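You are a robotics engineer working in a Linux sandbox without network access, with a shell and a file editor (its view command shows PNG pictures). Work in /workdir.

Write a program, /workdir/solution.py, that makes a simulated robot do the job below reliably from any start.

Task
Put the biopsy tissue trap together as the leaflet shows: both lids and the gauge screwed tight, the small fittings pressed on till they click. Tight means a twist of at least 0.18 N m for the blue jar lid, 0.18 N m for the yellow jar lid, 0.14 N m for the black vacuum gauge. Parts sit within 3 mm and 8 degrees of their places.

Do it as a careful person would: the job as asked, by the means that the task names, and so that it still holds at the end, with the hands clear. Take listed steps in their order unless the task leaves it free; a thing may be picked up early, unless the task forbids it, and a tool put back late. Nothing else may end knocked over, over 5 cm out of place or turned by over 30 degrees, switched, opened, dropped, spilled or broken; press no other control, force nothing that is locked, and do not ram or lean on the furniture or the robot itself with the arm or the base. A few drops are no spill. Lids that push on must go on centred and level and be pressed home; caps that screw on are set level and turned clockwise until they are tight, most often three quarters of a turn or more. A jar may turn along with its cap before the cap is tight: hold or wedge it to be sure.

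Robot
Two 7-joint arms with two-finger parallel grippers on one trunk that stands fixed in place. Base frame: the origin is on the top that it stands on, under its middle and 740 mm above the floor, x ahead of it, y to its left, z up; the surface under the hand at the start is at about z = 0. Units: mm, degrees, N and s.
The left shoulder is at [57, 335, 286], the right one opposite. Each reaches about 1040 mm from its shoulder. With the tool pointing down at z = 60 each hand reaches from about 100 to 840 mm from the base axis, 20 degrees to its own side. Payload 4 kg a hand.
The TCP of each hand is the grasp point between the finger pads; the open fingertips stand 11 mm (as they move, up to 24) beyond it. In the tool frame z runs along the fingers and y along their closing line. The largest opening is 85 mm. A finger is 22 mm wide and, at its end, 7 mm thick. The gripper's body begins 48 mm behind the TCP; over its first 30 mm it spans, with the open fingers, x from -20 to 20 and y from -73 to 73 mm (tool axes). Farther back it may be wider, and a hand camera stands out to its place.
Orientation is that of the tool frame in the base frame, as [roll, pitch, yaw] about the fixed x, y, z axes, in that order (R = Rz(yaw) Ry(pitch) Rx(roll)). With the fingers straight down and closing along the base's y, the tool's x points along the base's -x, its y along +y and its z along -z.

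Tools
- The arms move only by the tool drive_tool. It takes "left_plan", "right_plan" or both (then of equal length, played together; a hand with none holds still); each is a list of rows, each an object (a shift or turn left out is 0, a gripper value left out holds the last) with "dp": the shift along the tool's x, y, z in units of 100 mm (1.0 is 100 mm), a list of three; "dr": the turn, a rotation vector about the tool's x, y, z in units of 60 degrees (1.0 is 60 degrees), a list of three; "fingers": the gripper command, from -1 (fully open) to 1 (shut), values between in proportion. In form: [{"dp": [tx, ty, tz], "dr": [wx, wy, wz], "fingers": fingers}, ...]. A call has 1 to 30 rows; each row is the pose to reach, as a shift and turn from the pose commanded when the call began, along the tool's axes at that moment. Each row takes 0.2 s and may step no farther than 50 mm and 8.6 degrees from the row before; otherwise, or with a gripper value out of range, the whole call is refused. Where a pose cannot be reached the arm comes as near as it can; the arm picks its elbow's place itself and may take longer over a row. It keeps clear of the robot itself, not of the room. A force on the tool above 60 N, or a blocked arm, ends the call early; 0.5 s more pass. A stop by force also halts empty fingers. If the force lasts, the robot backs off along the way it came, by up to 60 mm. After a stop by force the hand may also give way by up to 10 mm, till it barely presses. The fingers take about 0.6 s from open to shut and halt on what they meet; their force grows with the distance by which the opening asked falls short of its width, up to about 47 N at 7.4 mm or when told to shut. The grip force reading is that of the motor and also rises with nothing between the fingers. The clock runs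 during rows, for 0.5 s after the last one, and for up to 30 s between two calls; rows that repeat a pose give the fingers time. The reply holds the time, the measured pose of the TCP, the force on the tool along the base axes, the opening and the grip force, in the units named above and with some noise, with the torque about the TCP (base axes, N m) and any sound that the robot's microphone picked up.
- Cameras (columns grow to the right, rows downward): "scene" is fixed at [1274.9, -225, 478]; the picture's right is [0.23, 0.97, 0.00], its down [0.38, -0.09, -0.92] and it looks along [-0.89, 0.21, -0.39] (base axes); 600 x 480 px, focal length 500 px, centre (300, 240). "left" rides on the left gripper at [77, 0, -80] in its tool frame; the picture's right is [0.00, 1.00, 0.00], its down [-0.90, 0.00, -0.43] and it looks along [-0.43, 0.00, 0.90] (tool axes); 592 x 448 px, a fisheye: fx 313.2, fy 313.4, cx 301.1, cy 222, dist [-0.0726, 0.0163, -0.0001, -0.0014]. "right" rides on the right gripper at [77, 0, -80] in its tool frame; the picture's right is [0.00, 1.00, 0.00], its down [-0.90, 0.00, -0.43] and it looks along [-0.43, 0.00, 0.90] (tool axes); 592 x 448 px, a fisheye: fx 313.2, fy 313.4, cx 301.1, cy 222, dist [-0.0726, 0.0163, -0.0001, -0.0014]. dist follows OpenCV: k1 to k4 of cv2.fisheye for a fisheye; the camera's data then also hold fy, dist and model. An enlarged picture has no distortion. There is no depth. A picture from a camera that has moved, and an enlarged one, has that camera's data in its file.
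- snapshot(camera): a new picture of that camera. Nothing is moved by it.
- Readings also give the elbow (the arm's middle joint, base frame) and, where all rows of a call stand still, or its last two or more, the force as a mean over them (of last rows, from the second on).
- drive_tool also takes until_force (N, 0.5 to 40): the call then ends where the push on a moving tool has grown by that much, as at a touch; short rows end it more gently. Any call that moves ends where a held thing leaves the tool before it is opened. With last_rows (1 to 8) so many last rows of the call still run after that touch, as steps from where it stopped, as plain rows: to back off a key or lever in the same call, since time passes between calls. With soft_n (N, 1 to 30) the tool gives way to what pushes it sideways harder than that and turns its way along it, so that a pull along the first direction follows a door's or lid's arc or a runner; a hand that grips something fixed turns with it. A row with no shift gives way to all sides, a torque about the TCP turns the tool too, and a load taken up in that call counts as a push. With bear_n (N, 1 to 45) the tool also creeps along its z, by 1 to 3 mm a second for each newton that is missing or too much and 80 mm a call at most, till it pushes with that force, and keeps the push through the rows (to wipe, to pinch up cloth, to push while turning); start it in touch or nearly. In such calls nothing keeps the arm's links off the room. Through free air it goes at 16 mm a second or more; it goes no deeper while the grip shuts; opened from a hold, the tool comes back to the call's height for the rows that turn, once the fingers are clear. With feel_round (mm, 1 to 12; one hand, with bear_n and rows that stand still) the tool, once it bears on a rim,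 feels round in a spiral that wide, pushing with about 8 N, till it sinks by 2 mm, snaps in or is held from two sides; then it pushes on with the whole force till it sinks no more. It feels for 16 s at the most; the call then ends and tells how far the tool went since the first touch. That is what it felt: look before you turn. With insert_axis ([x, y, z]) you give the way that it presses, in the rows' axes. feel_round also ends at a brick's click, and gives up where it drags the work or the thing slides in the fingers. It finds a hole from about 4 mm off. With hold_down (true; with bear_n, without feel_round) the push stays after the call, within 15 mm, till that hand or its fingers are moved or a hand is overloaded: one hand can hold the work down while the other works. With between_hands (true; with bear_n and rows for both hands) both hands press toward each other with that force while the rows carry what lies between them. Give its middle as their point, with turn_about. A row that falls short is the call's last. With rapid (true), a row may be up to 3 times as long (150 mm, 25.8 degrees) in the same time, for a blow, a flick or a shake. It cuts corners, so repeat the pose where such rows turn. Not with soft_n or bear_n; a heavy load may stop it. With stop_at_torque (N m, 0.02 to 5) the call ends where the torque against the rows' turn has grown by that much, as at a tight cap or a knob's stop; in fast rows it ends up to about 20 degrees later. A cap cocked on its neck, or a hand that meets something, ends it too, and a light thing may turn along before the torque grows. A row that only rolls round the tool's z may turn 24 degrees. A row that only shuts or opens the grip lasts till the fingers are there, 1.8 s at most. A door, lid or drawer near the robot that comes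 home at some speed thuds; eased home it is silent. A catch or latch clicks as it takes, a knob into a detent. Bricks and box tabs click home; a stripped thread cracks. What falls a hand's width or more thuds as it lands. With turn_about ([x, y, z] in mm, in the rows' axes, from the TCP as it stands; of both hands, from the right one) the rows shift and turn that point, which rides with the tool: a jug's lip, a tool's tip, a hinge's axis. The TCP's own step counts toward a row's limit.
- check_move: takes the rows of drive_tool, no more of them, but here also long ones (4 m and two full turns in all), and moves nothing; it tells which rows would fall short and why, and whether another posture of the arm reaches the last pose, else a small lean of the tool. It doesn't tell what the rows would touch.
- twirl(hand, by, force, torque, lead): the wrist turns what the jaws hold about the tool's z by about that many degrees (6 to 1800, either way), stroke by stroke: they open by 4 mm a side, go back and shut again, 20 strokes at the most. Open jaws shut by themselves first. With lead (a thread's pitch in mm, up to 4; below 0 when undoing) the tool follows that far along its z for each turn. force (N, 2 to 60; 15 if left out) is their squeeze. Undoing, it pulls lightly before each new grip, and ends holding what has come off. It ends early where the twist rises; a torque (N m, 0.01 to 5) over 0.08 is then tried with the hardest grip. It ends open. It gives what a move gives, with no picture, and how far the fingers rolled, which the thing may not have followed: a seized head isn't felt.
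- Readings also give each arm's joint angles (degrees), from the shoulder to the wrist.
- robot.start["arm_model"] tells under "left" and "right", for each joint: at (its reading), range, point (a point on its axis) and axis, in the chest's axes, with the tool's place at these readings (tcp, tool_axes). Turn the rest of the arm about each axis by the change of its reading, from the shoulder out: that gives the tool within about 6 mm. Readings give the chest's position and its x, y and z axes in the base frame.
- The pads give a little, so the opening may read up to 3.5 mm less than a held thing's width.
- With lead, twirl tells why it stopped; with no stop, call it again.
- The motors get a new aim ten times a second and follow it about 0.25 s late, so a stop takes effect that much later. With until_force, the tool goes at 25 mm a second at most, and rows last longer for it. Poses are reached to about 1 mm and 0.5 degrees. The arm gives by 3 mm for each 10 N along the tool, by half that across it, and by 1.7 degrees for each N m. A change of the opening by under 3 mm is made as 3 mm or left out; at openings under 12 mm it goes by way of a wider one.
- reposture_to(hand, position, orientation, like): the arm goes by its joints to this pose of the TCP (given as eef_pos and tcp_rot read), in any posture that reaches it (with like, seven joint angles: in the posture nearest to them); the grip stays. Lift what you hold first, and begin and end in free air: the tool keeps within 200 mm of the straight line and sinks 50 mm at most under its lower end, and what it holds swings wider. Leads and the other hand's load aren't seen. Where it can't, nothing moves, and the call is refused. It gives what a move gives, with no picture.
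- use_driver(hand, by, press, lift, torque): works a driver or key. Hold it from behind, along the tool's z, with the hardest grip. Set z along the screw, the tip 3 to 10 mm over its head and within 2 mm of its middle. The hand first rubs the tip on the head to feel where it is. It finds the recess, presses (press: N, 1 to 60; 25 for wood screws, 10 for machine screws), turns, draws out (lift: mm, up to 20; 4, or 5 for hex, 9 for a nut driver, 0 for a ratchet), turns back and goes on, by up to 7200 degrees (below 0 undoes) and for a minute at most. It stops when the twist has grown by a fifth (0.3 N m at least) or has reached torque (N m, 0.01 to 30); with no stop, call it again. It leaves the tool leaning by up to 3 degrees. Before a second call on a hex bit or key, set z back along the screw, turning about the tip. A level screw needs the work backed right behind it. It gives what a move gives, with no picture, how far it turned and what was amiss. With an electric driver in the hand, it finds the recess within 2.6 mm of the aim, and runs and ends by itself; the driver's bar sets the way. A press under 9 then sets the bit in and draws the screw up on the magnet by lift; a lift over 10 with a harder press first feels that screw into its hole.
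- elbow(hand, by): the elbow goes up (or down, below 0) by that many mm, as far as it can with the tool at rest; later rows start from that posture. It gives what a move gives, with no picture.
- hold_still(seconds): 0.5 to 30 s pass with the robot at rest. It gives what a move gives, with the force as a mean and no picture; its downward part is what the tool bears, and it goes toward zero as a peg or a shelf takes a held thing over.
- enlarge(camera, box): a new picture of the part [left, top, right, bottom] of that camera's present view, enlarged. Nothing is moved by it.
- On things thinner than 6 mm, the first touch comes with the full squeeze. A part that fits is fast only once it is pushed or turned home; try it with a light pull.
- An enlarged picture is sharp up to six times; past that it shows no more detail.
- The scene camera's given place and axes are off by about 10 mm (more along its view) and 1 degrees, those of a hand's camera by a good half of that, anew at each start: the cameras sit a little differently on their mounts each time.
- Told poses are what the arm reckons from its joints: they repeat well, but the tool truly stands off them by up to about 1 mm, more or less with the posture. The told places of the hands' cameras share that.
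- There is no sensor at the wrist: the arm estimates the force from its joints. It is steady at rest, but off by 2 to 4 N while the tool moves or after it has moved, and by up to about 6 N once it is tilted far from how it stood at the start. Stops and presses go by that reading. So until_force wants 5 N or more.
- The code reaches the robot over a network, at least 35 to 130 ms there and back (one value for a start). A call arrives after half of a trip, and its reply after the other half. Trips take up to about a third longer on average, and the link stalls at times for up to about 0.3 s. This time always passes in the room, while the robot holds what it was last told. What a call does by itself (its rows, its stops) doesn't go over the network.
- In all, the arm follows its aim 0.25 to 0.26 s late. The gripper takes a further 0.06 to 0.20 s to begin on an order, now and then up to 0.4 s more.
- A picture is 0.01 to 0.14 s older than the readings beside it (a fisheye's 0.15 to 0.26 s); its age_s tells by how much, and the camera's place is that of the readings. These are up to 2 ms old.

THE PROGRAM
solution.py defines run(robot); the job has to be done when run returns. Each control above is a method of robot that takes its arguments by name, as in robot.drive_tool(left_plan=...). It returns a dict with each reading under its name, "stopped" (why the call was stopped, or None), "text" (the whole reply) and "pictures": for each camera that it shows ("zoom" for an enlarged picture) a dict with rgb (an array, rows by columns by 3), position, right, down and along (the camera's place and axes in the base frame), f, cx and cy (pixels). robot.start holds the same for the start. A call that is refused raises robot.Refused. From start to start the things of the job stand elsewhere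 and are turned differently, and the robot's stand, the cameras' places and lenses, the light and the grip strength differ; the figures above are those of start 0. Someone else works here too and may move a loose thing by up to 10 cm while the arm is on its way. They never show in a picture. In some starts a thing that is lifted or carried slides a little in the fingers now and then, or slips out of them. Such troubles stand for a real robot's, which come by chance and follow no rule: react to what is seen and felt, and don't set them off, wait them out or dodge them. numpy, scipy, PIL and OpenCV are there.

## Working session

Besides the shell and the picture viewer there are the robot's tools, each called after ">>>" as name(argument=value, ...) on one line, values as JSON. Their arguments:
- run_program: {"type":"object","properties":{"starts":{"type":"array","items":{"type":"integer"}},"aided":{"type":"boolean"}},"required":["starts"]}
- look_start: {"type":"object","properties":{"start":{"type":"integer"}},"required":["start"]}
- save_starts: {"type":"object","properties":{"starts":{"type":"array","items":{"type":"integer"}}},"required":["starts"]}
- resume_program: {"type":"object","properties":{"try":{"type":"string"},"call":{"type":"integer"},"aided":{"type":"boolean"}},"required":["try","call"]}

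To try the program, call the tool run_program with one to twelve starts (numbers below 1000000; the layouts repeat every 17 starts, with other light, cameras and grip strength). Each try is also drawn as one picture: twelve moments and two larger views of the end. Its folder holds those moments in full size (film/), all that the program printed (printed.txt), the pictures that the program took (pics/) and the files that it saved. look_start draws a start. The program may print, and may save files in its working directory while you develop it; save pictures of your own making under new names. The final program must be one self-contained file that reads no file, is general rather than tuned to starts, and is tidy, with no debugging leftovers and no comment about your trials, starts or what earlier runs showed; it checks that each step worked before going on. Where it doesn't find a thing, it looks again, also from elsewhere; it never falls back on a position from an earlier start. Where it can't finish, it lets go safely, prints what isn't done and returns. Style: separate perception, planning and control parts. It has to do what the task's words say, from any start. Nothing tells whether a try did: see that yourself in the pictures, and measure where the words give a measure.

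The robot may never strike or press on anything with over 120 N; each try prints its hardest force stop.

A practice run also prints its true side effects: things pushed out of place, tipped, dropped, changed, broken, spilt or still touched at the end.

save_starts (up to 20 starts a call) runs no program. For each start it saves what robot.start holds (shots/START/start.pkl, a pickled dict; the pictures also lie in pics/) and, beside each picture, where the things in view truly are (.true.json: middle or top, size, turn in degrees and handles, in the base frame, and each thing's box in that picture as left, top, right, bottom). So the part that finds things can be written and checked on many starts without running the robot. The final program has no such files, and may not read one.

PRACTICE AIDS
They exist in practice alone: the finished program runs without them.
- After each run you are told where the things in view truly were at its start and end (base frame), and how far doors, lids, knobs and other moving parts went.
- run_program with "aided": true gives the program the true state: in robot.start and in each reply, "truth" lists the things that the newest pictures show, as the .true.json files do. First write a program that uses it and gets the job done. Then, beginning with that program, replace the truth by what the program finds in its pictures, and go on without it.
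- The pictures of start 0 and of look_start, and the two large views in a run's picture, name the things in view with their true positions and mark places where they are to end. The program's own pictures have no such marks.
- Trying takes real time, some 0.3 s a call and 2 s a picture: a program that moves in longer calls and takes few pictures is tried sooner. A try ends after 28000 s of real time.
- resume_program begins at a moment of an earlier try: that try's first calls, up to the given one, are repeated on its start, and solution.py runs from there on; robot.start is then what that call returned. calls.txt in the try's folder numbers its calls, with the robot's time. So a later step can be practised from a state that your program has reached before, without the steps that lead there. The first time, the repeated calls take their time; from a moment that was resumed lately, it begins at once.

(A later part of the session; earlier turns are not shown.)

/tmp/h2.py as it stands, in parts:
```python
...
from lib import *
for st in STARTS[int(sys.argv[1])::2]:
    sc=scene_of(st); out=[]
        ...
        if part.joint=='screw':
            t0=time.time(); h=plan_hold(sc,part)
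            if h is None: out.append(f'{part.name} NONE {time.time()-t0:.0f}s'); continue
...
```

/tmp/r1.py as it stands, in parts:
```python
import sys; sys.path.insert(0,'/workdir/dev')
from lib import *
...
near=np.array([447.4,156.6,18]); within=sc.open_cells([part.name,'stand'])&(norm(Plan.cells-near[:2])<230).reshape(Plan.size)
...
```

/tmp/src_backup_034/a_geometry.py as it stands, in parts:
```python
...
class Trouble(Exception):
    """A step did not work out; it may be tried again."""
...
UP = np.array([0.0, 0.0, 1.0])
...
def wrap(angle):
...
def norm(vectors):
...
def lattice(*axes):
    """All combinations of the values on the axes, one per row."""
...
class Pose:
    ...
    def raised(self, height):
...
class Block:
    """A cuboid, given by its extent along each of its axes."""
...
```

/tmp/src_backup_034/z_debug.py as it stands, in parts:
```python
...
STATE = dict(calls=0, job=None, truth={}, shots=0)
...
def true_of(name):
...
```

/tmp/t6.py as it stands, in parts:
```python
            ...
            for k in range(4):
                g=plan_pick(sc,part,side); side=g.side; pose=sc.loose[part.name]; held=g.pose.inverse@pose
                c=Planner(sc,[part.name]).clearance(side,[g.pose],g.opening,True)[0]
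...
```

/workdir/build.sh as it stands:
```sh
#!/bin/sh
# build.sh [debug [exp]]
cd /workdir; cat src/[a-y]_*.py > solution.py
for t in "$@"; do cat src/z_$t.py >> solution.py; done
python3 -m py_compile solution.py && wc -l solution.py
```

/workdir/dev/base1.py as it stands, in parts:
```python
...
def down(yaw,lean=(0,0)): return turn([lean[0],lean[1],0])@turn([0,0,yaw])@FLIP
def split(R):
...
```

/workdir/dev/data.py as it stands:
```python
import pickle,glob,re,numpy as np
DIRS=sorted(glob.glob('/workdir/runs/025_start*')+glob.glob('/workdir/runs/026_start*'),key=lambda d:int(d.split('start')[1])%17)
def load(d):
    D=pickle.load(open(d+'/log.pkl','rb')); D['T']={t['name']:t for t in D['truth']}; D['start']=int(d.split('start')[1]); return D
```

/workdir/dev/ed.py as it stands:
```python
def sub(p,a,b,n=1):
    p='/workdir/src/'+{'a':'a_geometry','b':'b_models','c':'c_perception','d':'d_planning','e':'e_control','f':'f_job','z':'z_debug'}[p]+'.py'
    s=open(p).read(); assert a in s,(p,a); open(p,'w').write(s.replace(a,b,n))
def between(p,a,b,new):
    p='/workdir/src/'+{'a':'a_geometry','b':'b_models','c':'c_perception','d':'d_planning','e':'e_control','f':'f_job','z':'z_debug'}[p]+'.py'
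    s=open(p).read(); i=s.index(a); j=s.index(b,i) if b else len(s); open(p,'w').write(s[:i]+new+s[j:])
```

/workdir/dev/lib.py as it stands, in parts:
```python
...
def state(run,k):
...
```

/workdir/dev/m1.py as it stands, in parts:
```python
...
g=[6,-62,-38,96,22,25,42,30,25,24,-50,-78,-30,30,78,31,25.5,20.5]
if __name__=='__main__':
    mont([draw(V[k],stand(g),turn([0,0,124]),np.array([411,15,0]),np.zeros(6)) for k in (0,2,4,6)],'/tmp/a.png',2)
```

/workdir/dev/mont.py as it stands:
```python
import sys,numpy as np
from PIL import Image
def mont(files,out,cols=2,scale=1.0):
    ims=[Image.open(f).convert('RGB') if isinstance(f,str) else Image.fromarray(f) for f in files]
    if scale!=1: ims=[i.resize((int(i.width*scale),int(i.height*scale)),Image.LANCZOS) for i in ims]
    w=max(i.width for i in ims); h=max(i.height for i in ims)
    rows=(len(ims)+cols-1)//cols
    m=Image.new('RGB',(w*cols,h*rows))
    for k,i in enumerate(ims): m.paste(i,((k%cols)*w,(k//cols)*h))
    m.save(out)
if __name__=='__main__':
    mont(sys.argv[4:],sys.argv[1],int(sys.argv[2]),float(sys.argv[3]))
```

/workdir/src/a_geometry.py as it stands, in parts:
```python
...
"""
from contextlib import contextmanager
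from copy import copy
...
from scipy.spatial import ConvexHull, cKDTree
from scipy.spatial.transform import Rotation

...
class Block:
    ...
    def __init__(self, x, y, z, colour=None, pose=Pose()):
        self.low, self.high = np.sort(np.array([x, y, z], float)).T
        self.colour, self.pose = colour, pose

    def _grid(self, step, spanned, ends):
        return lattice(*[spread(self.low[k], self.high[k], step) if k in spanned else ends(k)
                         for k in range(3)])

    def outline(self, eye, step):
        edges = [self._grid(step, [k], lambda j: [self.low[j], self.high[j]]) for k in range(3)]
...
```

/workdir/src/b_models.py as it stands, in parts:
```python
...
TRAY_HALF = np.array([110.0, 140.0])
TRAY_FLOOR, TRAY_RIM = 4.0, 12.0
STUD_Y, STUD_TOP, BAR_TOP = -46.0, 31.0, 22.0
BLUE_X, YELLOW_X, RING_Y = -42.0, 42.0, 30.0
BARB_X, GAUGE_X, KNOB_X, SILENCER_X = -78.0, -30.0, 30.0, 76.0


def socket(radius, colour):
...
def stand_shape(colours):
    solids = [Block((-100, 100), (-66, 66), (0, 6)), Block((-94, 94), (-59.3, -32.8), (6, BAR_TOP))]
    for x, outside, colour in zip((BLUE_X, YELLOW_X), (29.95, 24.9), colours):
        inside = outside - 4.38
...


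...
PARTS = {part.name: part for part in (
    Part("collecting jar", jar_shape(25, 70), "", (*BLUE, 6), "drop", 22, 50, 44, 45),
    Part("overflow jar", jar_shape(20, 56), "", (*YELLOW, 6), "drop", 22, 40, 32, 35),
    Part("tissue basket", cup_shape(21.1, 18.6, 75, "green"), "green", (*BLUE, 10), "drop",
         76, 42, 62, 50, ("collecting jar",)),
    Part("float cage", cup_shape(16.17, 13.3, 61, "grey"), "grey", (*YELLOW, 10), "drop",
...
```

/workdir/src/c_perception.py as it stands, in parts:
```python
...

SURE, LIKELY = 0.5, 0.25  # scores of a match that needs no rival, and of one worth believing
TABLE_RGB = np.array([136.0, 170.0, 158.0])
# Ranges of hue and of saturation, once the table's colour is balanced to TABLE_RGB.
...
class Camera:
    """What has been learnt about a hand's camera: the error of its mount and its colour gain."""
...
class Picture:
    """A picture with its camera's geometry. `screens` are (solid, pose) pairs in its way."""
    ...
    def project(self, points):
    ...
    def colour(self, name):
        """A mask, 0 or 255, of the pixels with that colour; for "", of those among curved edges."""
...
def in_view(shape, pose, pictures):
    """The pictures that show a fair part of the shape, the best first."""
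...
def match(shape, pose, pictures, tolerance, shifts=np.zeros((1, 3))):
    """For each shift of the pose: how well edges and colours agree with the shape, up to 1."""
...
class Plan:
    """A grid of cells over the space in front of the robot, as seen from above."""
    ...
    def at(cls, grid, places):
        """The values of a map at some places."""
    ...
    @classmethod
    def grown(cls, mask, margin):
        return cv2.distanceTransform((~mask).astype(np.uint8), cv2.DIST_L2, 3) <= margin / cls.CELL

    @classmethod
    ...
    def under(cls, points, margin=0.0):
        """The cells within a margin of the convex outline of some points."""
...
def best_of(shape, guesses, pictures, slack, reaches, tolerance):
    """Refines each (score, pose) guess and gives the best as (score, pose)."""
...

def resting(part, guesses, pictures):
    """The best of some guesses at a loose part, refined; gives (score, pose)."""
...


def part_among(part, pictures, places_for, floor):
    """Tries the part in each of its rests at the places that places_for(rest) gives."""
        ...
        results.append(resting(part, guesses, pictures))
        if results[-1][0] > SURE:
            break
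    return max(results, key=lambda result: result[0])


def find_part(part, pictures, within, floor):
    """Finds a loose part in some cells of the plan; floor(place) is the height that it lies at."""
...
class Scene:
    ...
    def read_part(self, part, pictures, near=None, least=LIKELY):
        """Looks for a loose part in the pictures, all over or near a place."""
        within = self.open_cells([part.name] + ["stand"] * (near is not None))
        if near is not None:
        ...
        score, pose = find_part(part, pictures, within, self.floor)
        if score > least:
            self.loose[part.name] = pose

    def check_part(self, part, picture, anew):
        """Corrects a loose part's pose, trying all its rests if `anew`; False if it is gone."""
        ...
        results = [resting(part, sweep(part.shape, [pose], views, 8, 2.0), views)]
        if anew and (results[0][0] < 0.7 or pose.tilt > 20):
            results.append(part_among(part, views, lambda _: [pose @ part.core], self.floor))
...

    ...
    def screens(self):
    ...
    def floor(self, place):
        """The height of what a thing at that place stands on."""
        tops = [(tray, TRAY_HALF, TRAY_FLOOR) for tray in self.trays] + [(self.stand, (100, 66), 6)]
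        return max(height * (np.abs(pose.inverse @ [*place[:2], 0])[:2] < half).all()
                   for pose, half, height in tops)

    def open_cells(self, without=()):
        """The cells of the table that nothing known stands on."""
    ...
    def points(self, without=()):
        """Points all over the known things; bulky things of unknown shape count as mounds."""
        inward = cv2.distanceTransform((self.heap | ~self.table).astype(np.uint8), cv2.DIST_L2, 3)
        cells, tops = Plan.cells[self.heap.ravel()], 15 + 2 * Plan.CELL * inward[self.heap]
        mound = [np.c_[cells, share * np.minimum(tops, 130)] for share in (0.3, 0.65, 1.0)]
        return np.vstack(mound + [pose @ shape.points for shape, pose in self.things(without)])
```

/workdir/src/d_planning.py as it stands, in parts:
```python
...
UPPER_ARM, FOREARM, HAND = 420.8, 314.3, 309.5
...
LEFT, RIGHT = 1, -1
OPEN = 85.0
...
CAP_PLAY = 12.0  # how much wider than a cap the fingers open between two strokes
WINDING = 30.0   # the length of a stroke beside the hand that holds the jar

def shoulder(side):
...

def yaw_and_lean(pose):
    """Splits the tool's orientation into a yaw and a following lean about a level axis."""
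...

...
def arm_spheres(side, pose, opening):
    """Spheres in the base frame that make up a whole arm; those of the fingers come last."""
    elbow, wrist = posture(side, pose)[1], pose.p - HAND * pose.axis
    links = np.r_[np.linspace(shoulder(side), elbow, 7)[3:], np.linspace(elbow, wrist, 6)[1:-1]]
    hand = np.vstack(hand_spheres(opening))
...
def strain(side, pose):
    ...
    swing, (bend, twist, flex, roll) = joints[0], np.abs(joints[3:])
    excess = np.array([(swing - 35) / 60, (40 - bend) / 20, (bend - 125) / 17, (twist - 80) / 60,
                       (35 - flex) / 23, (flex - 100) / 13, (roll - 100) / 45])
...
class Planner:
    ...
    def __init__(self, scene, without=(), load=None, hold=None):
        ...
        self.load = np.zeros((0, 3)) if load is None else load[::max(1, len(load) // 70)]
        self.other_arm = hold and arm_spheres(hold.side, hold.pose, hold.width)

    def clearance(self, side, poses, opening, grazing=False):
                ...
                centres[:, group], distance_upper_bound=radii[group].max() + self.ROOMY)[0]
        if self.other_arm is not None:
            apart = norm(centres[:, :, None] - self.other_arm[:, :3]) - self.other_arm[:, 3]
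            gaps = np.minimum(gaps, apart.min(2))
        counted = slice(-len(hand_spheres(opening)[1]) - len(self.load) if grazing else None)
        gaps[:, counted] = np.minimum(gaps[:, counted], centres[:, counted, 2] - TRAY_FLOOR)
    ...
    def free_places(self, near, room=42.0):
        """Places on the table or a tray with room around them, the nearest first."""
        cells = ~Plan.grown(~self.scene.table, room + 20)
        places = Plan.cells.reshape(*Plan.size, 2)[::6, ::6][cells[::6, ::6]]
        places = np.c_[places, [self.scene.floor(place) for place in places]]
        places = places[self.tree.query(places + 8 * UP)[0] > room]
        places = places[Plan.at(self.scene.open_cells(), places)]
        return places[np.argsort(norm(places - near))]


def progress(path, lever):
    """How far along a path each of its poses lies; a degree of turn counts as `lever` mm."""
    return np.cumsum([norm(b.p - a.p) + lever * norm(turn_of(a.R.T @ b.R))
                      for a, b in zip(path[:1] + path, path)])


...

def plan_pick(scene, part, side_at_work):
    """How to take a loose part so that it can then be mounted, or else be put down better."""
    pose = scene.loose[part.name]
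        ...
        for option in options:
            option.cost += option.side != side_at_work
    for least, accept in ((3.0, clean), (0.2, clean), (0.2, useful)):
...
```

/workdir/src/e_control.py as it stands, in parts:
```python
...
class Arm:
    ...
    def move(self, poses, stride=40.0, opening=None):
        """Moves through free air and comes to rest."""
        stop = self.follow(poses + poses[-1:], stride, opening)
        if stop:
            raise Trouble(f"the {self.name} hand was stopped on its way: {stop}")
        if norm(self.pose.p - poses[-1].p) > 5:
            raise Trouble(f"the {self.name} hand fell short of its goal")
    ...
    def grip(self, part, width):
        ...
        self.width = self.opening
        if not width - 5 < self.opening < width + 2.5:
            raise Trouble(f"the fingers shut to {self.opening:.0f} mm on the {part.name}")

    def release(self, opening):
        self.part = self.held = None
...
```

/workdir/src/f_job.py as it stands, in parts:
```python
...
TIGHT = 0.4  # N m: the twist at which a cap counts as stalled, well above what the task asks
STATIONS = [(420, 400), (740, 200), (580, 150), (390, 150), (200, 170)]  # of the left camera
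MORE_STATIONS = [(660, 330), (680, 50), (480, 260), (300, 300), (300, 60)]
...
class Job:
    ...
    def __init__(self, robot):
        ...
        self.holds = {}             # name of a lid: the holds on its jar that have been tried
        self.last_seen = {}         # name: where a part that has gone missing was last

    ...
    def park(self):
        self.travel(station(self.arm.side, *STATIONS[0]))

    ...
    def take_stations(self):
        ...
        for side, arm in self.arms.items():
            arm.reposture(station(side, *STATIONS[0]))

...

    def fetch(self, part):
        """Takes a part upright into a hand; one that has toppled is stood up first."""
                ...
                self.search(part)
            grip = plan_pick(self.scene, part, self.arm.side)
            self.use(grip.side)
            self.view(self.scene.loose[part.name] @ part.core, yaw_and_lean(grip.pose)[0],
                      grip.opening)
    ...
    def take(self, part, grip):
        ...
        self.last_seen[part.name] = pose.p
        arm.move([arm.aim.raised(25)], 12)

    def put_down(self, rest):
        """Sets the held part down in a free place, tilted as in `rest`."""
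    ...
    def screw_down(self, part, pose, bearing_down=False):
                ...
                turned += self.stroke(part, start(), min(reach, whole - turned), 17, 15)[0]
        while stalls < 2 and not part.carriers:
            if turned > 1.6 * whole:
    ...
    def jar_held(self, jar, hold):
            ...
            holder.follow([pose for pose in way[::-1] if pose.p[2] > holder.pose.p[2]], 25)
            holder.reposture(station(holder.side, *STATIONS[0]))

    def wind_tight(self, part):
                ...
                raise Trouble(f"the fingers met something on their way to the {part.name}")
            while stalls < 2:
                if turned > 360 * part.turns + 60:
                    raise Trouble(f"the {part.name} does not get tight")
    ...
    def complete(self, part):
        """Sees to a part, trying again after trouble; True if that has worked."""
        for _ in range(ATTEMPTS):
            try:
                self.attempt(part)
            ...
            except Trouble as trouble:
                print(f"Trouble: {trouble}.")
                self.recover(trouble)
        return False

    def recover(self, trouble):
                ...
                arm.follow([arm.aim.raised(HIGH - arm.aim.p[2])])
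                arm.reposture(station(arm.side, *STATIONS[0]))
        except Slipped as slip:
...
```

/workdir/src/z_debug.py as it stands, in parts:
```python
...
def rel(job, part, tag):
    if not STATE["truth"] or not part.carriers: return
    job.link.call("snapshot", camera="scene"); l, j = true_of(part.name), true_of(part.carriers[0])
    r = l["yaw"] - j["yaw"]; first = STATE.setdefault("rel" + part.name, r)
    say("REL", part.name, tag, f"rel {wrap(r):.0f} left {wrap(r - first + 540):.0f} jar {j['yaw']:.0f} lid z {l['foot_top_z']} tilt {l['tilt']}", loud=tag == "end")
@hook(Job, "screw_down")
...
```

View /tmp/m.png

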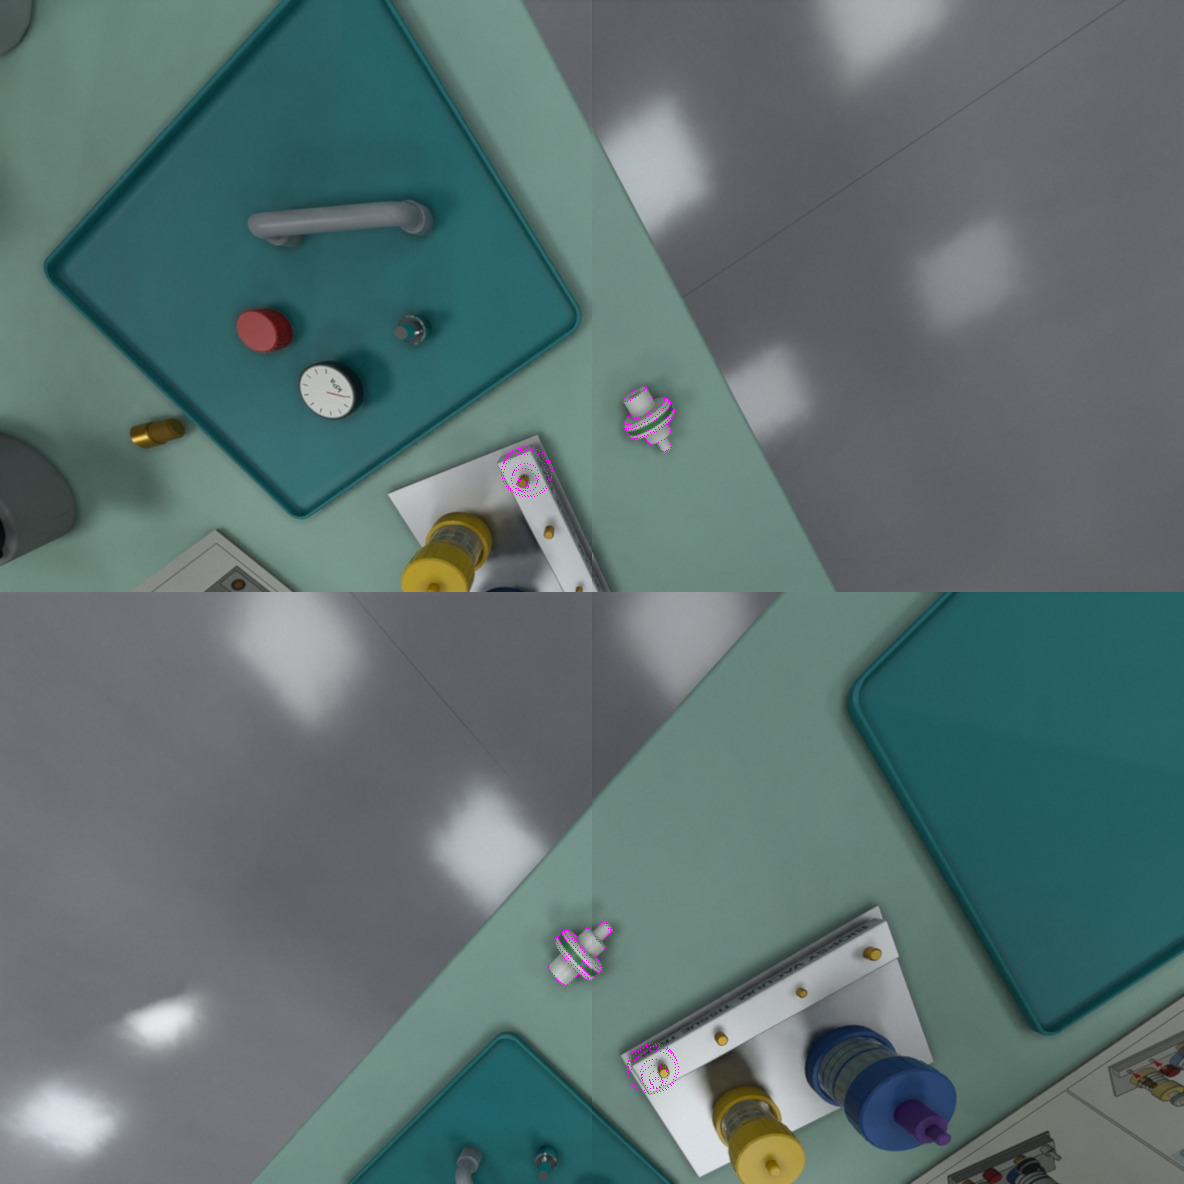

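```bash
cd /workdir && cat > /tmp/e9.py <<'EOF'
import sys; sys.path.insert(0,'/workdir/dev')
from ed import *
sub('a','from scipy.spatial.transform','from scipy.spatial.distance import cdist\nfrom scipy.spatial.transform')
# --- models
sub('b','''BARB_X, GAUGE_X, KNOB_X, SILENCER_X = -78.0, -30.0, 30.0, 76.0
''','''BARB_X, GAUGE_X, KNOB_X, SILENCER_X = -78.0, -30.0, 30.0, 76.0
PLATE, BAR = Block((-100, 100), (-66, 66), (0, 6)), Block((-94, 94), (-59.3, -32.8), (6, BAR_TOP))
''')
sub('b','''    solids = [Block((-100, 100), (-66, 66), (0, 6)), Block((-94, 94), (-59.3, -32.8), (6, BAR_TOP))]
''','''    solids = [PLATE, BAR]
''')
sub('a','''        self.colour, self.pose = colour, pose

    def _grid''','''        self.colour, self.pose = colour, pose

    @property
    def corners(self):
        return self.pose @ lattice(*zip(self.low, self.high))

    def _grid''')
# --- perception
sub('c','''SURE, LIKELY = 0.5, 0.25  # scores of a match that needs no rival, and of one worth believing
''','''# Scores of a match that needs no rival, of a good one, and of one that is worth believing.
CERTAIN, SURE, LIKELY = 0.7, 0.5, 0.25
''')
between('c','def resting(part, guesses, pictures):','def part_among(','''def spill(part, pose, picture):
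    """The share of a narrow band around a part that has the part's own colour."""
    outline = cv2.convexHull(np.int32(picture.project(pose @ part.shape.points)))
    band, scale = np.zeros(picture.rgb.shape[:2], np.uint8), picture.scale(pose.p)
    for margin, value in ((4.5, 1), (1.5, 0)):
        cv2.polylines(band, [outline], True, value, int(2 * margin * scale) + 1)
    cv2.fillConvexPoly(band, outline, 0)
    return (picture.colour(part.colour)[band > 0] > 0).sum() / max(band.sum(), 1)


def resting(part, guesses, pictures):
    """The best of some guesses at a loose part, refined; gives (score, pose).

    A pose that takes up only a piece of something with that colour is marked down.
    """
    slack = [4, 4, 0.12, 0.1, 0.1, 10] if part.round else [4, 4, 1.5, 2, 2, 5]
    results = [(0.0, None)]
    for guess in sorted(guesses, key=lambda entry: -entry[0])[:6]:
        score, pose = best_of(part.shape, [guess], pictures, slack, (3, 2.2, 1.5, 1, 0.7, 0.5), 1.0)
        views = in_view(part.shape, pose, pictures)[:3] if pose and part.colour else []
        spilt = min([spill(part, pose, picture) for picture in views], default=0.0)
        results.append((score * max(1 - 2 * spilt, 0.5), pose))
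    return max(results, key=lambda result: result[0])


''')
sub('c','''        if results[-1][0] > SURE:
            break''','''        if results[-1][0] > CERTAIN:
            break''')
sub('c','results[0][0] < 0.7 or','results[0][0] < CERTAIN or')
between('c','        within = self.open_cells([part.name] + ["stand"]','        if score > least:','''        zones = [self.open_cells([part.name])]
        if near is not None:
            plate = self.open_cells([part.name, "stand"]) & ~zones[0]
            plate &= ~Plan.under(self.stand @ BAR.corners, 10)
            around = (norm(Plan.cells - near[:2]) < 230).reshape(Plan.size)
            zones = [zone & around for zone in (zones[0], plate)]
        score, pose = max((find_part(part, pictures, zone, self.floor) for zone in zones),
                          key=lambda result: result[0])
''')
sub('c','''        tops = [(tray, TRAY_HALF, TRAY_FLOOR) for tray in self.trays] + [(self.stand, (100, 66), 6)]
''','''        tops = [(tray, TRAY_HALF, TRAY_FLOOR) for tray in self.trays]
        tops.append((self.stand, PLATE.high[:2], PLATE.high[2]))
''')
# --- planning
sub('d','''WINDING = 30.0 ''','''SAG = 50.0       # how far the elbow may sink below its planned place
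WINDING = 30.0 ''')
sub('d','''def yaw_and_lean(pose):''','''def parked(side):
    """Where a hand waits while the other one is at work."""
    return station(side, 420, 400)


def yaw_and_lean(pose):''')
sub('d','''    elbow, wrist = posture(side, pose)[1], pose.p - HAND * pose.axis
    links = np.r_[np.linspace(shoulder(side), elbow, 7)[3:],''','''    elbow, wrist = posture(side, pose)[1] - SAG * UP, pose.p - HAND * pose.axis
    links = np.r_[np.linspace(shoulder(side), elbow, 10)[3:],''')
sub('d','(40 - bend) / 20','(55 - bend) / 35')
sub('d','''        self.other_arm = hold and arm_spheres(hold.side, hold.pose, hold.width)
''','''        self.other_arm = {side: arm_spheres(-side, parked(-side), OPEN) + [0, 0, 0, 40]
                          for side in (LEFT, RIGHT)}
        if hold:
            self.other_arm[-hold.side] = arm_spheres(hold.side, hold.pose, hold.width)
''')
sub('d','''        if self.other_arm is not None:
            apart = norm(centres[:, :, None] - self.other_arm[:, :3]) - self.other_arm[:, 3]
            gaps = np.minimum(gaps, apart.min(2))
''','''        other = self.other_arm[side]
        apart = cdist(centres.reshape(-1, 3), other[:, :3]) - other[:, 3]
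        gaps = np.minimum(gaps, apart.min(1).reshape(gaps.shape))
''')
between('d','        """Places on the table or a tray with room','def progress(','''        """Places on the table or a tray with room around them, the nearest first.

        Those by the table's edge, from where a part might roll off, come late.
        """
        inland = cv2.distanceTransform(self.scene.table.astype(np.uint8), cv2.DIST_L2, 3) * Plan.CELL
        places = Plan.cells.reshape(*Plan.size, 2)[::6, ::6][inland[::6, ::6] > room + 20]
        places = np.c_[places, [self.scene.floor(place) for place in places]]
        places = places[self.tree.query(places + 8 * UP)[0] > room]
        places = places[Plan.at(self.scene.open_cells(), places)]
        risk = np.maximum(140 - Plan.at(inland, places), 0) * (places[:, 2] == 0)
        return places[np.argsort(norm(places - near) + 4 * risk)]


''')
# --- control
sub('e','''        stop = self.follow(poses + poses[-1:], stride, opening)
        if stop:''','''        stop = self.follow(poses + poses[-1:], stride, opening)
        if not stop and 3 < norm(self.pose.p - poses[-1].p) < 12:
            stop = self.follow(poses[-1:] * 2)
        if stop:''')
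sub('e','width - 5 < self.opening','width - 4 < self.opening')
sub('e','''    def release(self, opening):''','''    def lift(self, height):
        """Lifts what it has gripped; False if that is too heavy for a part and stays put."""
        start, borne = self.aim, self.reading("ft_force")[2]
        self.follow([start.raised(height / 2)] * 3)
        light = self.reading("ft_force")[2] > min(borne, 0) - 5
        self.move([start.raised(height * light)], 12)
        return light

    def release(self, opening):''')
# --- job
sub('f','self.travel(station(self.arm.side, *STATIONS[0]))','self.travel(parked(self.arm.side))')
sub('f','arm.reposture(station(side, *STATIONS[0]))','arm.reposture(parked(side))')
sub('f','holder.reposture(station(holder.side, *STATIONS[0]))','holder.reposture(parked(holder.side))')
sub('f','arm.reposture(station(arm.side, *STATIONS[0]))','arm.reposture(parked(arm.side))')
sub('f','''        arm.move([arm.aim.raised(25)], 12)

    def put_down''','''        if not arm.lift(25):
            arm.release(grip.opening)
            raise Trouble(f"the {part.name} does not come loose")

    def put_down''')
sub('f','''        while stalls < 2 and not part.carriers:''','''        while not part.carriers and stalls < (2 if turned > whole - 15 else STALLS):''')
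sub('f','''            while stalls < 2:
                if turned > 360''','''            while stalls < STALLS:
                if turned > 360''')
sub('f','''STATIONS = [(420''','''STALLS = 5   # so many strokes in a row have to stall, since the torque is only an estimate
STATIONS = [(420''')
sub('z','''    if not STATE["truth"] or not part.carriers: return
    job.link.call("snapshot", camera="scene"); l, j = true_of(part.name), true_of(part.carriers[0])''','''    if not STATE["truth"]: return
    job.link.call("snapshot", camera="scene"); l, j = true_of(part.name), true_of((*part.carriers, "stand")[0])''')
sub('z','wrap(r - first + 540)','wrap(r - first + 360 * part.turns)')
sub('z','loud=tag == "end")','loud=tag == "end" or (tag == "down" and not part.carriers))')
EOF
python3 /tmp/e9.py && ./build.sh debug && python3 /tmp/r1.py | tail -2 && cat > /tmp/r2.py <<'EOF'
import sys; sys.path.insert(0,'/workdir/dev')
from lib import *
sc,d=state('035_start58',9); pl=Planner(sc,['link pipe'])
for p,yaw in (((350.1,287.1,113.8),89),((367,284.2,124),98),((318.8,295.3,150.4),90),((300,311.6,170),90),((347,242.7,142),89),((300,311,209),90)):
    s=arm_spheres(RIGHT,tool_pose(p,yaw),32); o=pl.other_arm[RIGHT]; g=cdist(s[:,:3],o[:,:3])-o[:,3]-s[:,3:]; print(p,g.min().round(1),np.unravel_index(g.argmin(),g.shape))
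EOF
python3 /tmp/r2.py
cat > /tmp/r3.py <<'EOF'
import sys,re,os; sys.path.insert(0,'/workdir/dev')
from lib import *
def zooms(run):
    calls=[int(l.split()[0]) for l in open(f'/workdir/runs/{run}/calls.txt') if 'enlarge' in l]
    files=sorted(glob.glob(f'/workdir/runs/{run}/pics/*_zoom.json'),key=lambda f:int(os.path.basename(f).split('_')[0]))
    return dict(zip(calls,files))
if __name__=='__main__':
  for run in sys.argv[1:]:
    Z=zooms(run); k=-1; side=LEFT; out=[]; seen=set()
    for l in open(f'/workdir/runs/{run}/log.txt'):
        if '=====' in l:
            name=re.search(r'===== (.*) real',l)[1]; k=list(PARTS).index(name); sc,d=state(run,k); part=PARTS[name]; n=0
        m=re.match(r'\[\d+ \d+\]     ([lr]) ',l)
        if m: side=LEFT if m[1]=='l' else RIGHT
        m=re.match(r'\[(\d+) \d+\] check_part (.*) (True|False) (\S+) moved.*tilt (\S+)/(\S+)',l)
        if m and name in sc.loose and n<2:
            q=json.load(open(Z[int(m[1])])); q['rgb']=cv2.imread(Z[int(m[1])][:-4]+'png')[...,::-1].copy(); cam=Camera(); vars(cam).update(d['cams'][side]); pic=Picture(q,cam,sc.screens())
            ok=sc.check_part(part,pic,n==0); pose=sc.loose[name]; s=match(part.shape,pose,[pic],1)[0]; sp=spill(part,pose,pic) if part.colour else 0
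            bad=abs(pose.tilt-float(m[6]))>12 or not ok
            out.append(f"{name.split()[-1][:4]} {s:.2f}"+(f"/{sp:.2f}" if sp>.02 else '')+(f' BAD@{m[1]} {ok} {pose.tilt:.0f}/{m[6]}' if bad else '')); n+=1
    print(run,*out,sep=' | ',flush=True)
EOF
(python3 /tmp/r3.py 035_start5{1,2,3,4} > /tmp/a.txt 2>&1 & python3 /tmp/r3.py 035_start5{5,6,7,8} > /tmp/b.txt 2>&1; wait); cat /tmp/a.txt /tmp/b.txt
```

```text
2451 solution.py
0.13361165066696593 [408.95 112.1    6.  ] 0.0002283010525791277
0.6039137240163589 [472.33 181.37  17.96] 89.99807342236439
(350.1, 287.1, 113.8) -64.5 (np.int64(38), np.int64(24))
(367, 284.2, 124) -59.0 (np.int64(38), np.int64(24))
(318.8, 295.3, 150.4) -56.3 (np.int64(38), np.int64(23))
(300, 311.6, 170) -50.5 (np.int64(38), np.int64(23))
(347, 242.7, 142) -19.2 (np.int64(38), np.int64(24))
(300, 311, 209) -48.2 (np.int64(36), np.int64(24))
035_start51 | jar 0.54 | jar 0.60 | jar 0.78 | jar 0.63 | bask 0.85 | bask 0.82/0.02 | cage 0.96 | cage 0.82 | floa 0.96 | floa 0.97 | lid 0.86 | lid 0.86 | lid 0.88 | lid 0.87 | valv 0.68 | valv 0.69 | filt 0.66 | filt 0.60
035_start52 | jar 0.60 | jar 0.61 | jar 0.75 | jar 0.65 | bask 0.94 | bask 0.84 | cage 0.97 | cage 0.85 | floa 0.97 | floa 0.95 | lid 0.86 | lid 0.80 | lid 0.90 | lid 0.91 | valv 0.68 | valv 0.64 | filt 0.65 | filt 0.59 | gaug 0.99 | gaug 0.97 | barb 0.87 | barb 0.62 | knob 0.92 | knob 0.94 | sile 0.72 | sile 0.71
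035_start53 | jar 0.57 | jar 0.49 | jar 0.71 | jar 0.64 | bask 0.94 | bask 0.84 | cage 0.93 | cage 0.87 | floa 0.97 | floa 0.97 | lid 0.87 | lid 0.85 | lid 0.92 | lid 0.81 | valv 0.63 | valv 0.83 | filt 0.73 | filt 0.62 | gaug 0.98 | gaug 0.97 | barb 0.83 | barb 0.61 | knob 0.91 | knob 0.96 | sile 0.48 | sile 0.50
035_start54 | jar 0.58 | jar 0.56 | jar 0.76 | jar 0.69 | bask 0.95 | bask 0.88 | cage 0.97 | cage 0.84 | floa 0.96 | floa 0.97 | lid 0.87 | lid 0.86 | lid 0.88 | lid 0.91 | valv 0.68 | valv 0.71 | filt 0.68 | filt 0.39 | gaug 0.99 | gaug 0.98 | barb 0.82 | barb 0.59 | knob 0.91 | knob 0.85 | sile 0.65 | sile 0.75
035_start55 | jar 0.61 | jar 0.54 | jar 0.78 | jar 0.67 | bask 0.84 | bask 0.90/0.03 | cage 0.95 | cage 0.81 | floa 0.94 | floa 0.95 | lid 0.89 | lid 0.88 | lid 0.92 | lid 0.88 | valv 0.73 | valv 0.01 | filt 0.66 | filt 0.63 | gaug 0.99 | gaug 0.98 | barb 0.83 | barb 0.61 | knob 0.91 | knob 0.90 | sile 0.63 | sile 0.66
035_start56 | jar 0.64 | jar 0.56 | jar 0.75 | jar 0.65 | bask 0.82 | bask 0.88/0.03 | cage 0.92 | cage 0.86 | floa 0.95 | floa 0.92 | lid 0.86 | lid 0.81 | lid 0.90 | lid 0.90 | valv 0.62 | valv 0.51 | filt 0.62 | filt 0.44/0.05 | gaug 0.98 | gaug 0.98 | barb 0.83 | barb 0.60 | knob 0.95 | knob 0.95 | sile 0.51 | sile 0.54
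035_start57 | jar 0.62 | jar 0.58 | jar 0.76 | jar 0.65 | bask 0.96 | bask 0.92/0.04 | cage 0.96 | cage 0.84 | floa 0.93 | floa 0.96 | lid 0.85 | lid 0.80 | lid 0.84 | lid 0.90 | valv 0.64 | valv 0.64 | filt 0.62 | filt 0.55 | gaug 0.99 | gaug 0.98 | barb 0.88 | barb 0.64 | knob 0.86 | knob 0.91 | sile 0.67 | sile 0.60
035_start58 | jar 0.58 | jar 0.54 | jar 0.73 | jar 0.67 | bask 0.95 | bask 0.88 | cage 0.97 | cage 0.92 | floa 0.95 | floa 0.94 | lid 0.86 | lid 0.82 | lid 0.84 | lid 0.91 | valv 0.69 | valv 0.68 | filt 0.70 | filt 0.70
```

```bash
cd /workdir && sed -i 's/OPEN) + \[0, 0, 0, 40\]/OPEN) + [0, 0, 0, 15]/' src/d_planning.py && grep -n "check valve" runs/035_start55/log.txt | cut -c1-170 | head; cat >> /tmp/r1.py <<'EOF'
t=time.time(); sc.read_part(part,P,near); print(sc.loose[part.name].p,time.time()-t)
EOF
python3 /tmp/r1.py | tail -1; cat > /tmp/mk.py <<'EOF'
import sys; sys.path.insert(0,'/workdir/dev')
from lib import *
for st in range(51,59):
    sc,d=state(f'035_start{st}',0); f=lambda q:(q.R,q.p)
    pickle.dump(dict(table=sc.table,heap=sc.heap,trays=[f(t) for t in sc.trays],stand=f(sc.stand),leaflet=f(sc.leaflet),loose={n:f(q) for n,q in sc.loose.items()}),open(f'/workdir/dev/scenes/scene{st}.pkl','wb')); print(st,len(sc.loose))
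EOF
python3 /tmp/mk.py | tr '\n' ' '; (python3 /tmp/t6.py 0 0 2 21 23 25 27 29 31 51 53 55 57 > /tmp/t6_0.txt 2>&1 &  python3 /tmp/t6.py 1 18 20 22 24 26 28 30 52 54 56 58 > /tmp/t6_1.txt 2>&1; wait); cat /tmp/t6_0.txt /tmp/t6_1.txt | sed 's/jar:R0 | jar:R0 | bask:R0 | cage:R0 | floa:R0 |/../; s/stroke270.270//g' | cut -c1-420
```

```text
45:[81 142] read_part check valve None [280.9 320.4  13. ] err [ 1.4  1.2 -0. ] tilt 90.0/90
413:[393 748] ===== check valve real 1092
415:[395 754] check_part check valve True 0.73 moved [-0.5 -0.3  0. ] err [ 0.9  0.5 -0. ] tilt 90.0/90
416:[396 754] take check valve left yaw 4 lean 38 op 31 then 0
418:[398 759] check_part check valve True 0.01 moved [-1.8 -0.1  0. ] err [-1.   0.6  0. ] tilt 90.0/90
430:[409 776] held check valve 0.83 foot [-8.3  0.2 29. ] moved [ 0.3  0.1 -1.2] rot [ 0.1 -1.5  0. ] err [ 0.  -0.1 -0.3] tilt 1.5/2
438:[417 791] check_part check valve True 0.84 moved [ 1.2 -0.1  0. ] err [ 1.2 -0.1 -0.5] tilt 0.0/0
439:[418 791] take check valve left yaw 0 lean 0 op 38 None
441:[420 794] check_part check valve True 0.50 moved [-0.  -0.1  0. ] err [ 1.2 -0.2 -0.5] tilt 0.0/0
450:[429 805] held check valve 0.70 foot [-0.4 -0.2 30.6] moved [-0.9 -0.1 -0.4] rot [0.  0.2 0. ] err [ 0.4  0.3 -0. ] tilt 0.2/0
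[472.36 181.4   17.95] 7.655249357223511
51 14 52 14 53 14 54 14 55 14 56 14 57 14 58 14 0 jar:R0 look28,45 | jar:R0 look28,30 | bask:R0 look28,45 | cage:R0 look28,30 | floa:R0 look28,15 | lid:R0 look28,45  | lid:R0 look42,30  | valv:R14c6>90>R38>0>R0 look42,0 | filt:R0E>90>R38>0>R0 look42,0 | pipe:R0 look28,29 | gaug:R0 look42,0 stroke105/105 | barb:R0 look42,0 | knob:R0 look28,15 | sile:R44c5>0>R0 look42,0 18s
2 jar:L0 | jar:L0 | bask:L0 | cage:L0 | floa:L0 | lid:L10  | lid:L0  | valv:L38>0>L0 | filt:L30>0>L0 | pipe:L14 | gaug:L0 stroke95/25 | barb:L0 | knob:L0 | sile:L0>96>L41>0>L0 12s
21 .. lid:R0  | lid:R0  | valv:L35/13c5>0>R0 | filt:R0E>90>R38>0>R0 | pipe:L11 | gaug:R0 stroke80/105 | barb:R0 | knob:R10 | sile:R32/8c3>0>R0 16s
23 .. lid:R0  | lid:R0  | valv:R41>0>R0 | filt:R0>90>R38>0>R0 | pipe:L10 | gaug:R0 stroke105/105 | barb:R0 | knob:R0 | sile:R0>96>R38>0>R0 16s
25 .. lid:R0  | lid:R10c4  | valv:R0E/8c2>90>R32>0>R0 | filt:R0 | pipe:R11 | gaug:R0 stroke60/35 | barb:R0 | knob:R0 | sile:R0>96>R41>0>R0 22s
27 .. lid:R0  | lid:R0  | valv:L32/8c4>0>L0 | filt:R12>90>R32>0>R0 | pipe:L11 | gaug:R0 stroke105/105 | barb:R0 | knob:R10c4 | sile:R0>96>R41>0>R0 17s
29 .. lid:R0  | lid:R0  | valv:R32c5>0>R0 | filt:R0>90>R32>0>R0 | pipe:R0 | gaug:R0 stroke100/105 | barb:R0 | knob:R0c4 | sile:L12E>96>L44>0>L0 17s
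31 .. lid:R0  | lid:R0  | valv:L38>0>L0 | filt:R0>90>R32>0>R0 | pipe:L10 | gaug:R0 stroke105/95 | barb:R0 | knob:R0 | sile:L41>0>L0 16s
51 .. lid:R0  | lid:R0  | valv:R0/13c5>90>R38>0>R0 | filt:R0E>90>R44>0>R0 | pipe:R1 | gaug:R0 stroke105/105 | barb:R0 | knob:R0 | sile:R44c6>0>R0 17s
53 jar:L0 | jar:L0 | bask:L0 | cage:L0 | floa:L0 | lid:L10  | lid:L0  | valv:L35>0>L0 | filt:L30>0>L0 | pipe:L10 | gaug:L0 stroke95/25 | barb:L0 | knob:L0c5 | sile:L32c5>0>L0 17s
55 .. lid:R0  | lid:R0  | valv:L35/13c5>0>R0 | filt:R0E>90>R38>0>R0 | pipe:R10 | gaug:R0 stroke80/105 | barb:R0 | knob:R10 | sile:R35/8c3>0>R0 16s
57 .. lid:R0  | lid:R0  | valv:R41>0>R0 | filt:R0>90>R32>0>R0 | pipe:L9 | gaug:R0 stroke105/105 | barb:R0 | knob:R0 | sile:R0>96>R41>0>R0 11s
18 .. lid:R0  | lid:R0  | valv:R0Ec5>90>R41>0>R0 | filt:R0>90>R32>0>R0 | pipe:R0 | gaug:R0 stroke100/105 | barb:R0 | knob:R0 | sile:R0/13>90>R41>0>R0 20s
20 .. lid:R0  | lid:R10c4  | valv:L44>0>R0 | filt:L32/8c3>0>R0 | pipe:L11 | gaug:R0 stroke85/30 | barb:R0 | knob:R0c2 | sile:L44>0>L0 13s
22 .. lid:R0  | lid:R0  | valv:L35/8c4>0>L0 | filt:R32>0>R0 | pipe:R10 | gaug:R0 stroke105/105 | barb:R0 | knob:R0 | sile:R14c5>96>R41>0>R0 16s
24 .. lid:R0  | lid:R0  | valv:R0E>90>R35>0>R0 | filt:R0>90>R44>0>R0 | pipe:R15 | gaug:R0 stroke25/105 | barb:R0 | knob:R0 | sile:L41>0>L0 16s
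26 .. lid:R0  | lid:R0c6  | valv:R38>0>R0 | filt:R38>0>R0 | pipe:R1 | gaug:R0 stroke100/105 | barb:R0 | knob:R20/8c3 | sile:R0>96>R38>0>R0 19s
28 .. lid:R0  | lid:R0  | valv:R24E/8>90>R38>0>R0 | filt:R38>0>R0 | pipe:R1 | gaug:R0 stroke100/100 | barb:R0 | knob:R0 | sile:R14>96>R41>0>R0 17s
30 .. lid:R0  | lid:R0  | valv:R14c5>90>R38>0>R0 | filt:R0 | pipe:R10 | gaug:R0 stroke105/105 | barb:R0 | knob:R0 | sile:L41>0>L0 14s
52 .. lid:R0  | lid:R0  | valv:R0E>90>R41>0>R0 | filt:R0>90>R41>0>R0 | pipe:R0 | gaug:R0 stroke105/105 | barb:R0 | knob:R0 | sile:R0>96>R38>0>R0 20s
54 .. lid:R0  | lid:R10c3  | valv:L44>0>R0 | filt:R12>90>L32>0>R0 | pipe:L11 | gaug:R0 stroke85/30 | barb:R0 | knob:R0c4 | sile:L44>0>L0 17s
56 .. lid:R0  | lid:R0  | valv:L35/13c4>0>L0 | filt:R32>0>R0 | pipe:R11 | gaug:R0 stroke105/105 | barb:R0 | knob:R0 | sile:L44/8c3>0>L0 14s
58 .. lid:R0  | lid:R0  | valv:R0E>90>R35>0>R0 | filt:R0>90>R44/13>0>R0 | pipe:R14 | gaug:R0 stroke25/105 | barb:R0 | knob:R0 | sile:L41>0>L0 17s
```

```bash
cd /workdir && cat > /tmp/e10.py <<'EOF'
import sys; sys.path.insert(0,'/workdir/dev')
from ed import *
sub('a','from contextlib import','from collections import Counter\nfrom contextlib import')
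sub('d','''def plan_pick(scene, part, side_at_work):
    """How to take a loose part so that it can then be mounted, or else be put down better."""''','''def plan_pick(scene, part, hand_costs):
    """How to take a loose part so that it can then be mounted, or else be put down better."""''')
sub('d','option.cost += option.side != side_at_work','option.cost += hand_costs[option.side]')
sub('f','''    def fetch(self, part):''','''    def choose_grip(self, part):
        """Plans a grip, by choice for the hand at work unless that has failed at this part."""
        costs = {side: (side != self.arm.side) + 3 * self.mishaps[side] for side in self.arms}
        grip = plan_pick(self.scene, part, costs)
        self.use(grip.side)
        return grip

    def fetch(self, part):''')
sub('f','''            grip = plan_pick(self.scene, part, self.arm.side)
            self.use(grip.side)
            self.view(''','''            grip = self.choose_grip(part)
            self.view(''')
sub('f','''            grip = plan_pick(self.scene, part, self.arm.side)
            self.use(grip.side)
            self.take(''','''            grip = self.choose_grip(part)
            self.take(''')
sub('f','''        for _ in range(ATTEMPTS):
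            try:''','''        self.mishaps.clear()
        for _ in range(ATTEMPTS):
            try:''')
sub('f','''                print(f"Trouble: {trouble}.")
''','''                print(f"Trouble: {trouble}.")
                self.mishaps[self.arm.side] += 1
''')
sub('f','''        self.last_seen = {} ''','''        self.mishaps = Counter()    # side: how often that hand has failed at the present part
        self.last_seen = {} ''')
sub('d','''        inland = cv2.distanceTransform(self.scene.table.astype(np.uint8), cv2.DIST_L2, 3) * Plan.CELL
''','''        inland = Plan.depth(self.scene.table)
''')
sub('c','''    def grown(cls, mask, margin):
        return cv2.distanceTransform((~mask).astype(np.uint8), cv2.DIST_L2, 3) <= margin / cls.CELL
''','''    def depth(cls, mask):
        """How far each cell lies within a mask."""
        return cls.CELL * cv2.distanceTransform(mask.astype(np.uint8), cv2.DIST_L2, 3)

    @classmethod
    def grown(cls, mask, margin):
        return cls.depth(~mask) <= margin
''')
sub('c','''        inward = cv2.distanceTransform((self.heap | ~self.table).astype(np.uint8), cv2.DIST_L2, 3)
        cells, tops = Plan.cells[self.heap.ravel()], 15 + 2 * Plan.CELL * inward[self.heap]
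''','''        cells = Plan.cells[self.heap.ravel()]
        tops = 15 + 2 * Plan.depth(self.heap | ~self.table)[self.heap]
''')
EOF
python3 /tmp/e10.py && ./build.sh debug && sed -i 's/plan_pick(sc,part,side)/plan_pick(sc,part,{side:0,-side:1})/' /tmp/t6.py && python3 /tmp/t6.py 0 58 | cut -c1-300; sed -i 's/plan_hold(sc,part)/plan_hold(sc,part,[])/; s/STARTS\[int(sys.argv\[1\])::2\]/(STARTS+list(range(51,59)))[int(sys.argv[1])::2]/' /tmp/h2.py;  (python3 /tmp/h2.py 0 > /tmp/a.txt 2>&1 & python3 /tmp/h2.py 1 > /tmp/b.txt 2>&1; wait); cat /tmp/a.txt /tmp/b.txt | sed 's/roll \[[^]]*\]//g'
```

```text
2465 solution.py
58 jar:R0 | jar:R0 | bask:R0 | cage:R0 | floa:R0 | lid:R0 stroke270/270 | lid:R0 stroke270/270 | valv:R0E>90>R35>0>R0 | filt:R0>90>R44/13>0>R0 | pipe:R14 | gaug:R0 stroke25/105 | barb:R0 | knob:R0 | sile:L41>0>L0 12s
0 [411.  15.] 124 blue R yaw 105 p65 z42 op20 c12 s1.3/2.5 T p25f c14 s4.7  2s | yell L yaw -100 p65 z43 op20 c11 s0.5/2.1 T p25f c5 s0.2  0s
2 [436.  35.] -55 blue L yaw -105 p65 z49 op20 c13 s2.2/2.9 T p25f c13 s0.1  1s | yell R yaw 80 p65 z43 op20 c11 s0.0/0.8 T p25f c7 s0.1  0s
21 [468.  57.] 14 blue L yaw -85 p65 z49 op20 c11 s0.1/1.7 T p20f c12 s0.0  1s | yell L yaw -75 p65 z43 op20 c11 s0.0/1.3 T p32f c6 s0.0  0s
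23 [476.  70.] 136 blue R yaw 75 p65 z42 op20 c12 s0.0/0.6 T p20f c15 s0.0  1s | yell L yaw -90 p65 z43 op20 c11 s0.5/2.0 T p25f c7 s0.0  0s
25 [441.  47.] -104 blue L yaw -75 p65 z42 op20 c12 s0.0/1.1 T p20f c16 s0.0  1s | yell R yaw 75 p65 z43 op20 c11 s0.0/0.6 T p32f c9 s0.0  0s
27 [437.  33.] 70 blue R yaw -25 p65 z42 op20 c12 s5.5/6.3 T p20f c16 s0.0  1s | yell L yaw -95 p65 z43 op20 c11 s1.0/2.3 T p25f c9 s0.0  0s
29 [450.  49.] 84 blue R yaw 95 p65 z42 op20 c12 s0.1/1.5 T p20f c15 s2.9  1s | yell L yaw -95 p65 z43 op20 c10 s1.1/2.4 T p32f c9 s0.0  1s
31 [426.  25.] 136 blue R yaw 100 p65 z49 op20 c12 s0.9/2.1 T p25f c13 s4.4  2s | yell L yaw -90 p65 z43 op20 c9 s0.3/1.5 T p25f c7 s0.0  0s
52 [422.  12.] 126 blue R yaw 95 p65 z55 op20 c12 s0.5/2.0 T p25f c9 s3.6  2s | yell L yaw -95 p65 z43 op20 c11 s0.2/1.8 T p25f c7 s0.2  0s
54 [489.  52.] -131 blue L yaw -85 p65 z42 op20 c11 s0.4/1.7 T p20f c16 s0.0  1s | yell R yaw 85 p65 z43 op20 c11 s0.0/1.2 T p20f c8 s0.2  0s
56 [491.  29.] 43 blue R yaw 85 p65 z42 op20 c12 s0.0/0.9 T p20f c15 s0.6  1s | yell L yaw -75 p65 z43 op20 c11 s0.0/1.2 T p25f c7 s0.0  0s
58 [442.  39.] -33 blue L yaw -90 p65 z42 op20 c12 s0.5/2.1 T p20f c15 s0.0  1s | yell R yaw 100 p65 z43 op20 c9 s0.7/1.8 T p20f c8 s1.9  1s
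18 [421.  12.] 126 blue R yaw 95 p65 z55 op20 c10 s0.5/2.0 T p32f c10 s3.6  2s | yell L yaw -95 p65 z43 op20 c11 s0.2/1.8 T p25f c7 s0.2  0s
20 [488.  53.] -131 blue L yaw -90 p65 z42 op20 c12 s0.8/1.9 T p20f c16 s0.0  1s | yell R yaw 85 p65 z43 op20 c11 s0.0/1.2 T p20f c8 s0.2  0s
22 [490.  30.] 43 blue R yaw 85 p65 z42 op20 c12 s0.0/0.9 T p20f c15 s0.7  1s | yell L yaw -70 p65 z43 op20 c11 s0.0/0.9 T p25f c7 s0.0  0s
24 [441.  40.] -33 blue L yaw -90 p65 z42 op20 c11 s0.5/2.1 T p20f c15 s0.0  1s | yell R yaw 100 p65 z43 op20 c9 s0.7/1.8 T p20f c8 s1.9  1s
26 [436.  17.] 72 blue R yaw -25 p65 z42 op20 c11 s5.3/6.2 T p20f c16 s0.0  1s | yell L yaw -90 p65 z43 op20 c11 s0.4/1.9 T p25f c9 s0.0  0s
28 [355. -42.] 63 blue R yaw 130 p65 z55 op20 c11 s4.0/5.1 T p32f c5 s11.3  1s | yell L yaw -95 p65 z43 op20 c11 s0.3/1.6 T p20f c8 s0.6  0s
30 [430.  60.] 60 blue R yaw 90 p65 z42 op20 c12 s0.0/1.0 T p20f c16 s2.7  1s | yell L yaw -80 p65 z43 op20 c11 s0.2/1.7 T p20f c8 s0.0  0s
51 [411.  14.] 124 blue R yaw 105 p65 z42 op20 c12 s1.3/2.5 T p25f c14 s4.7  2s | yell L yaw -100 p65 z43 op20 c11 s0.5/2.1 T p25f c5 s0.2  0s
53 [436.  35.] -55 blue L yaw -105 p65 z49 op20 c13 s2.2/2.9 T p25f c13 s0.1  1s | yell R yaw 80 p65 z43 op20 c11 s0.0/0.8 T p25f c7 s0.1  1s
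55 [469.  57.] 14 blue L yaw -85 p65 z49 op20 c11 s0.1/1.7 T p20f c12 s0.0  1s | yell L yaw -75 p65 z43 op20 c11 s0.0/1.3 T p32f c6 s0.0  1s
57 [477.  70.] 136 blue R yaw 75 p65 z42 op20 c12 s0.0/0.6 T p20f c15 s0.0  1s | yell L yaw -90 p65 z43 op20 c10 s0.5/2.0 T p25f c7 s0.0  0s
```

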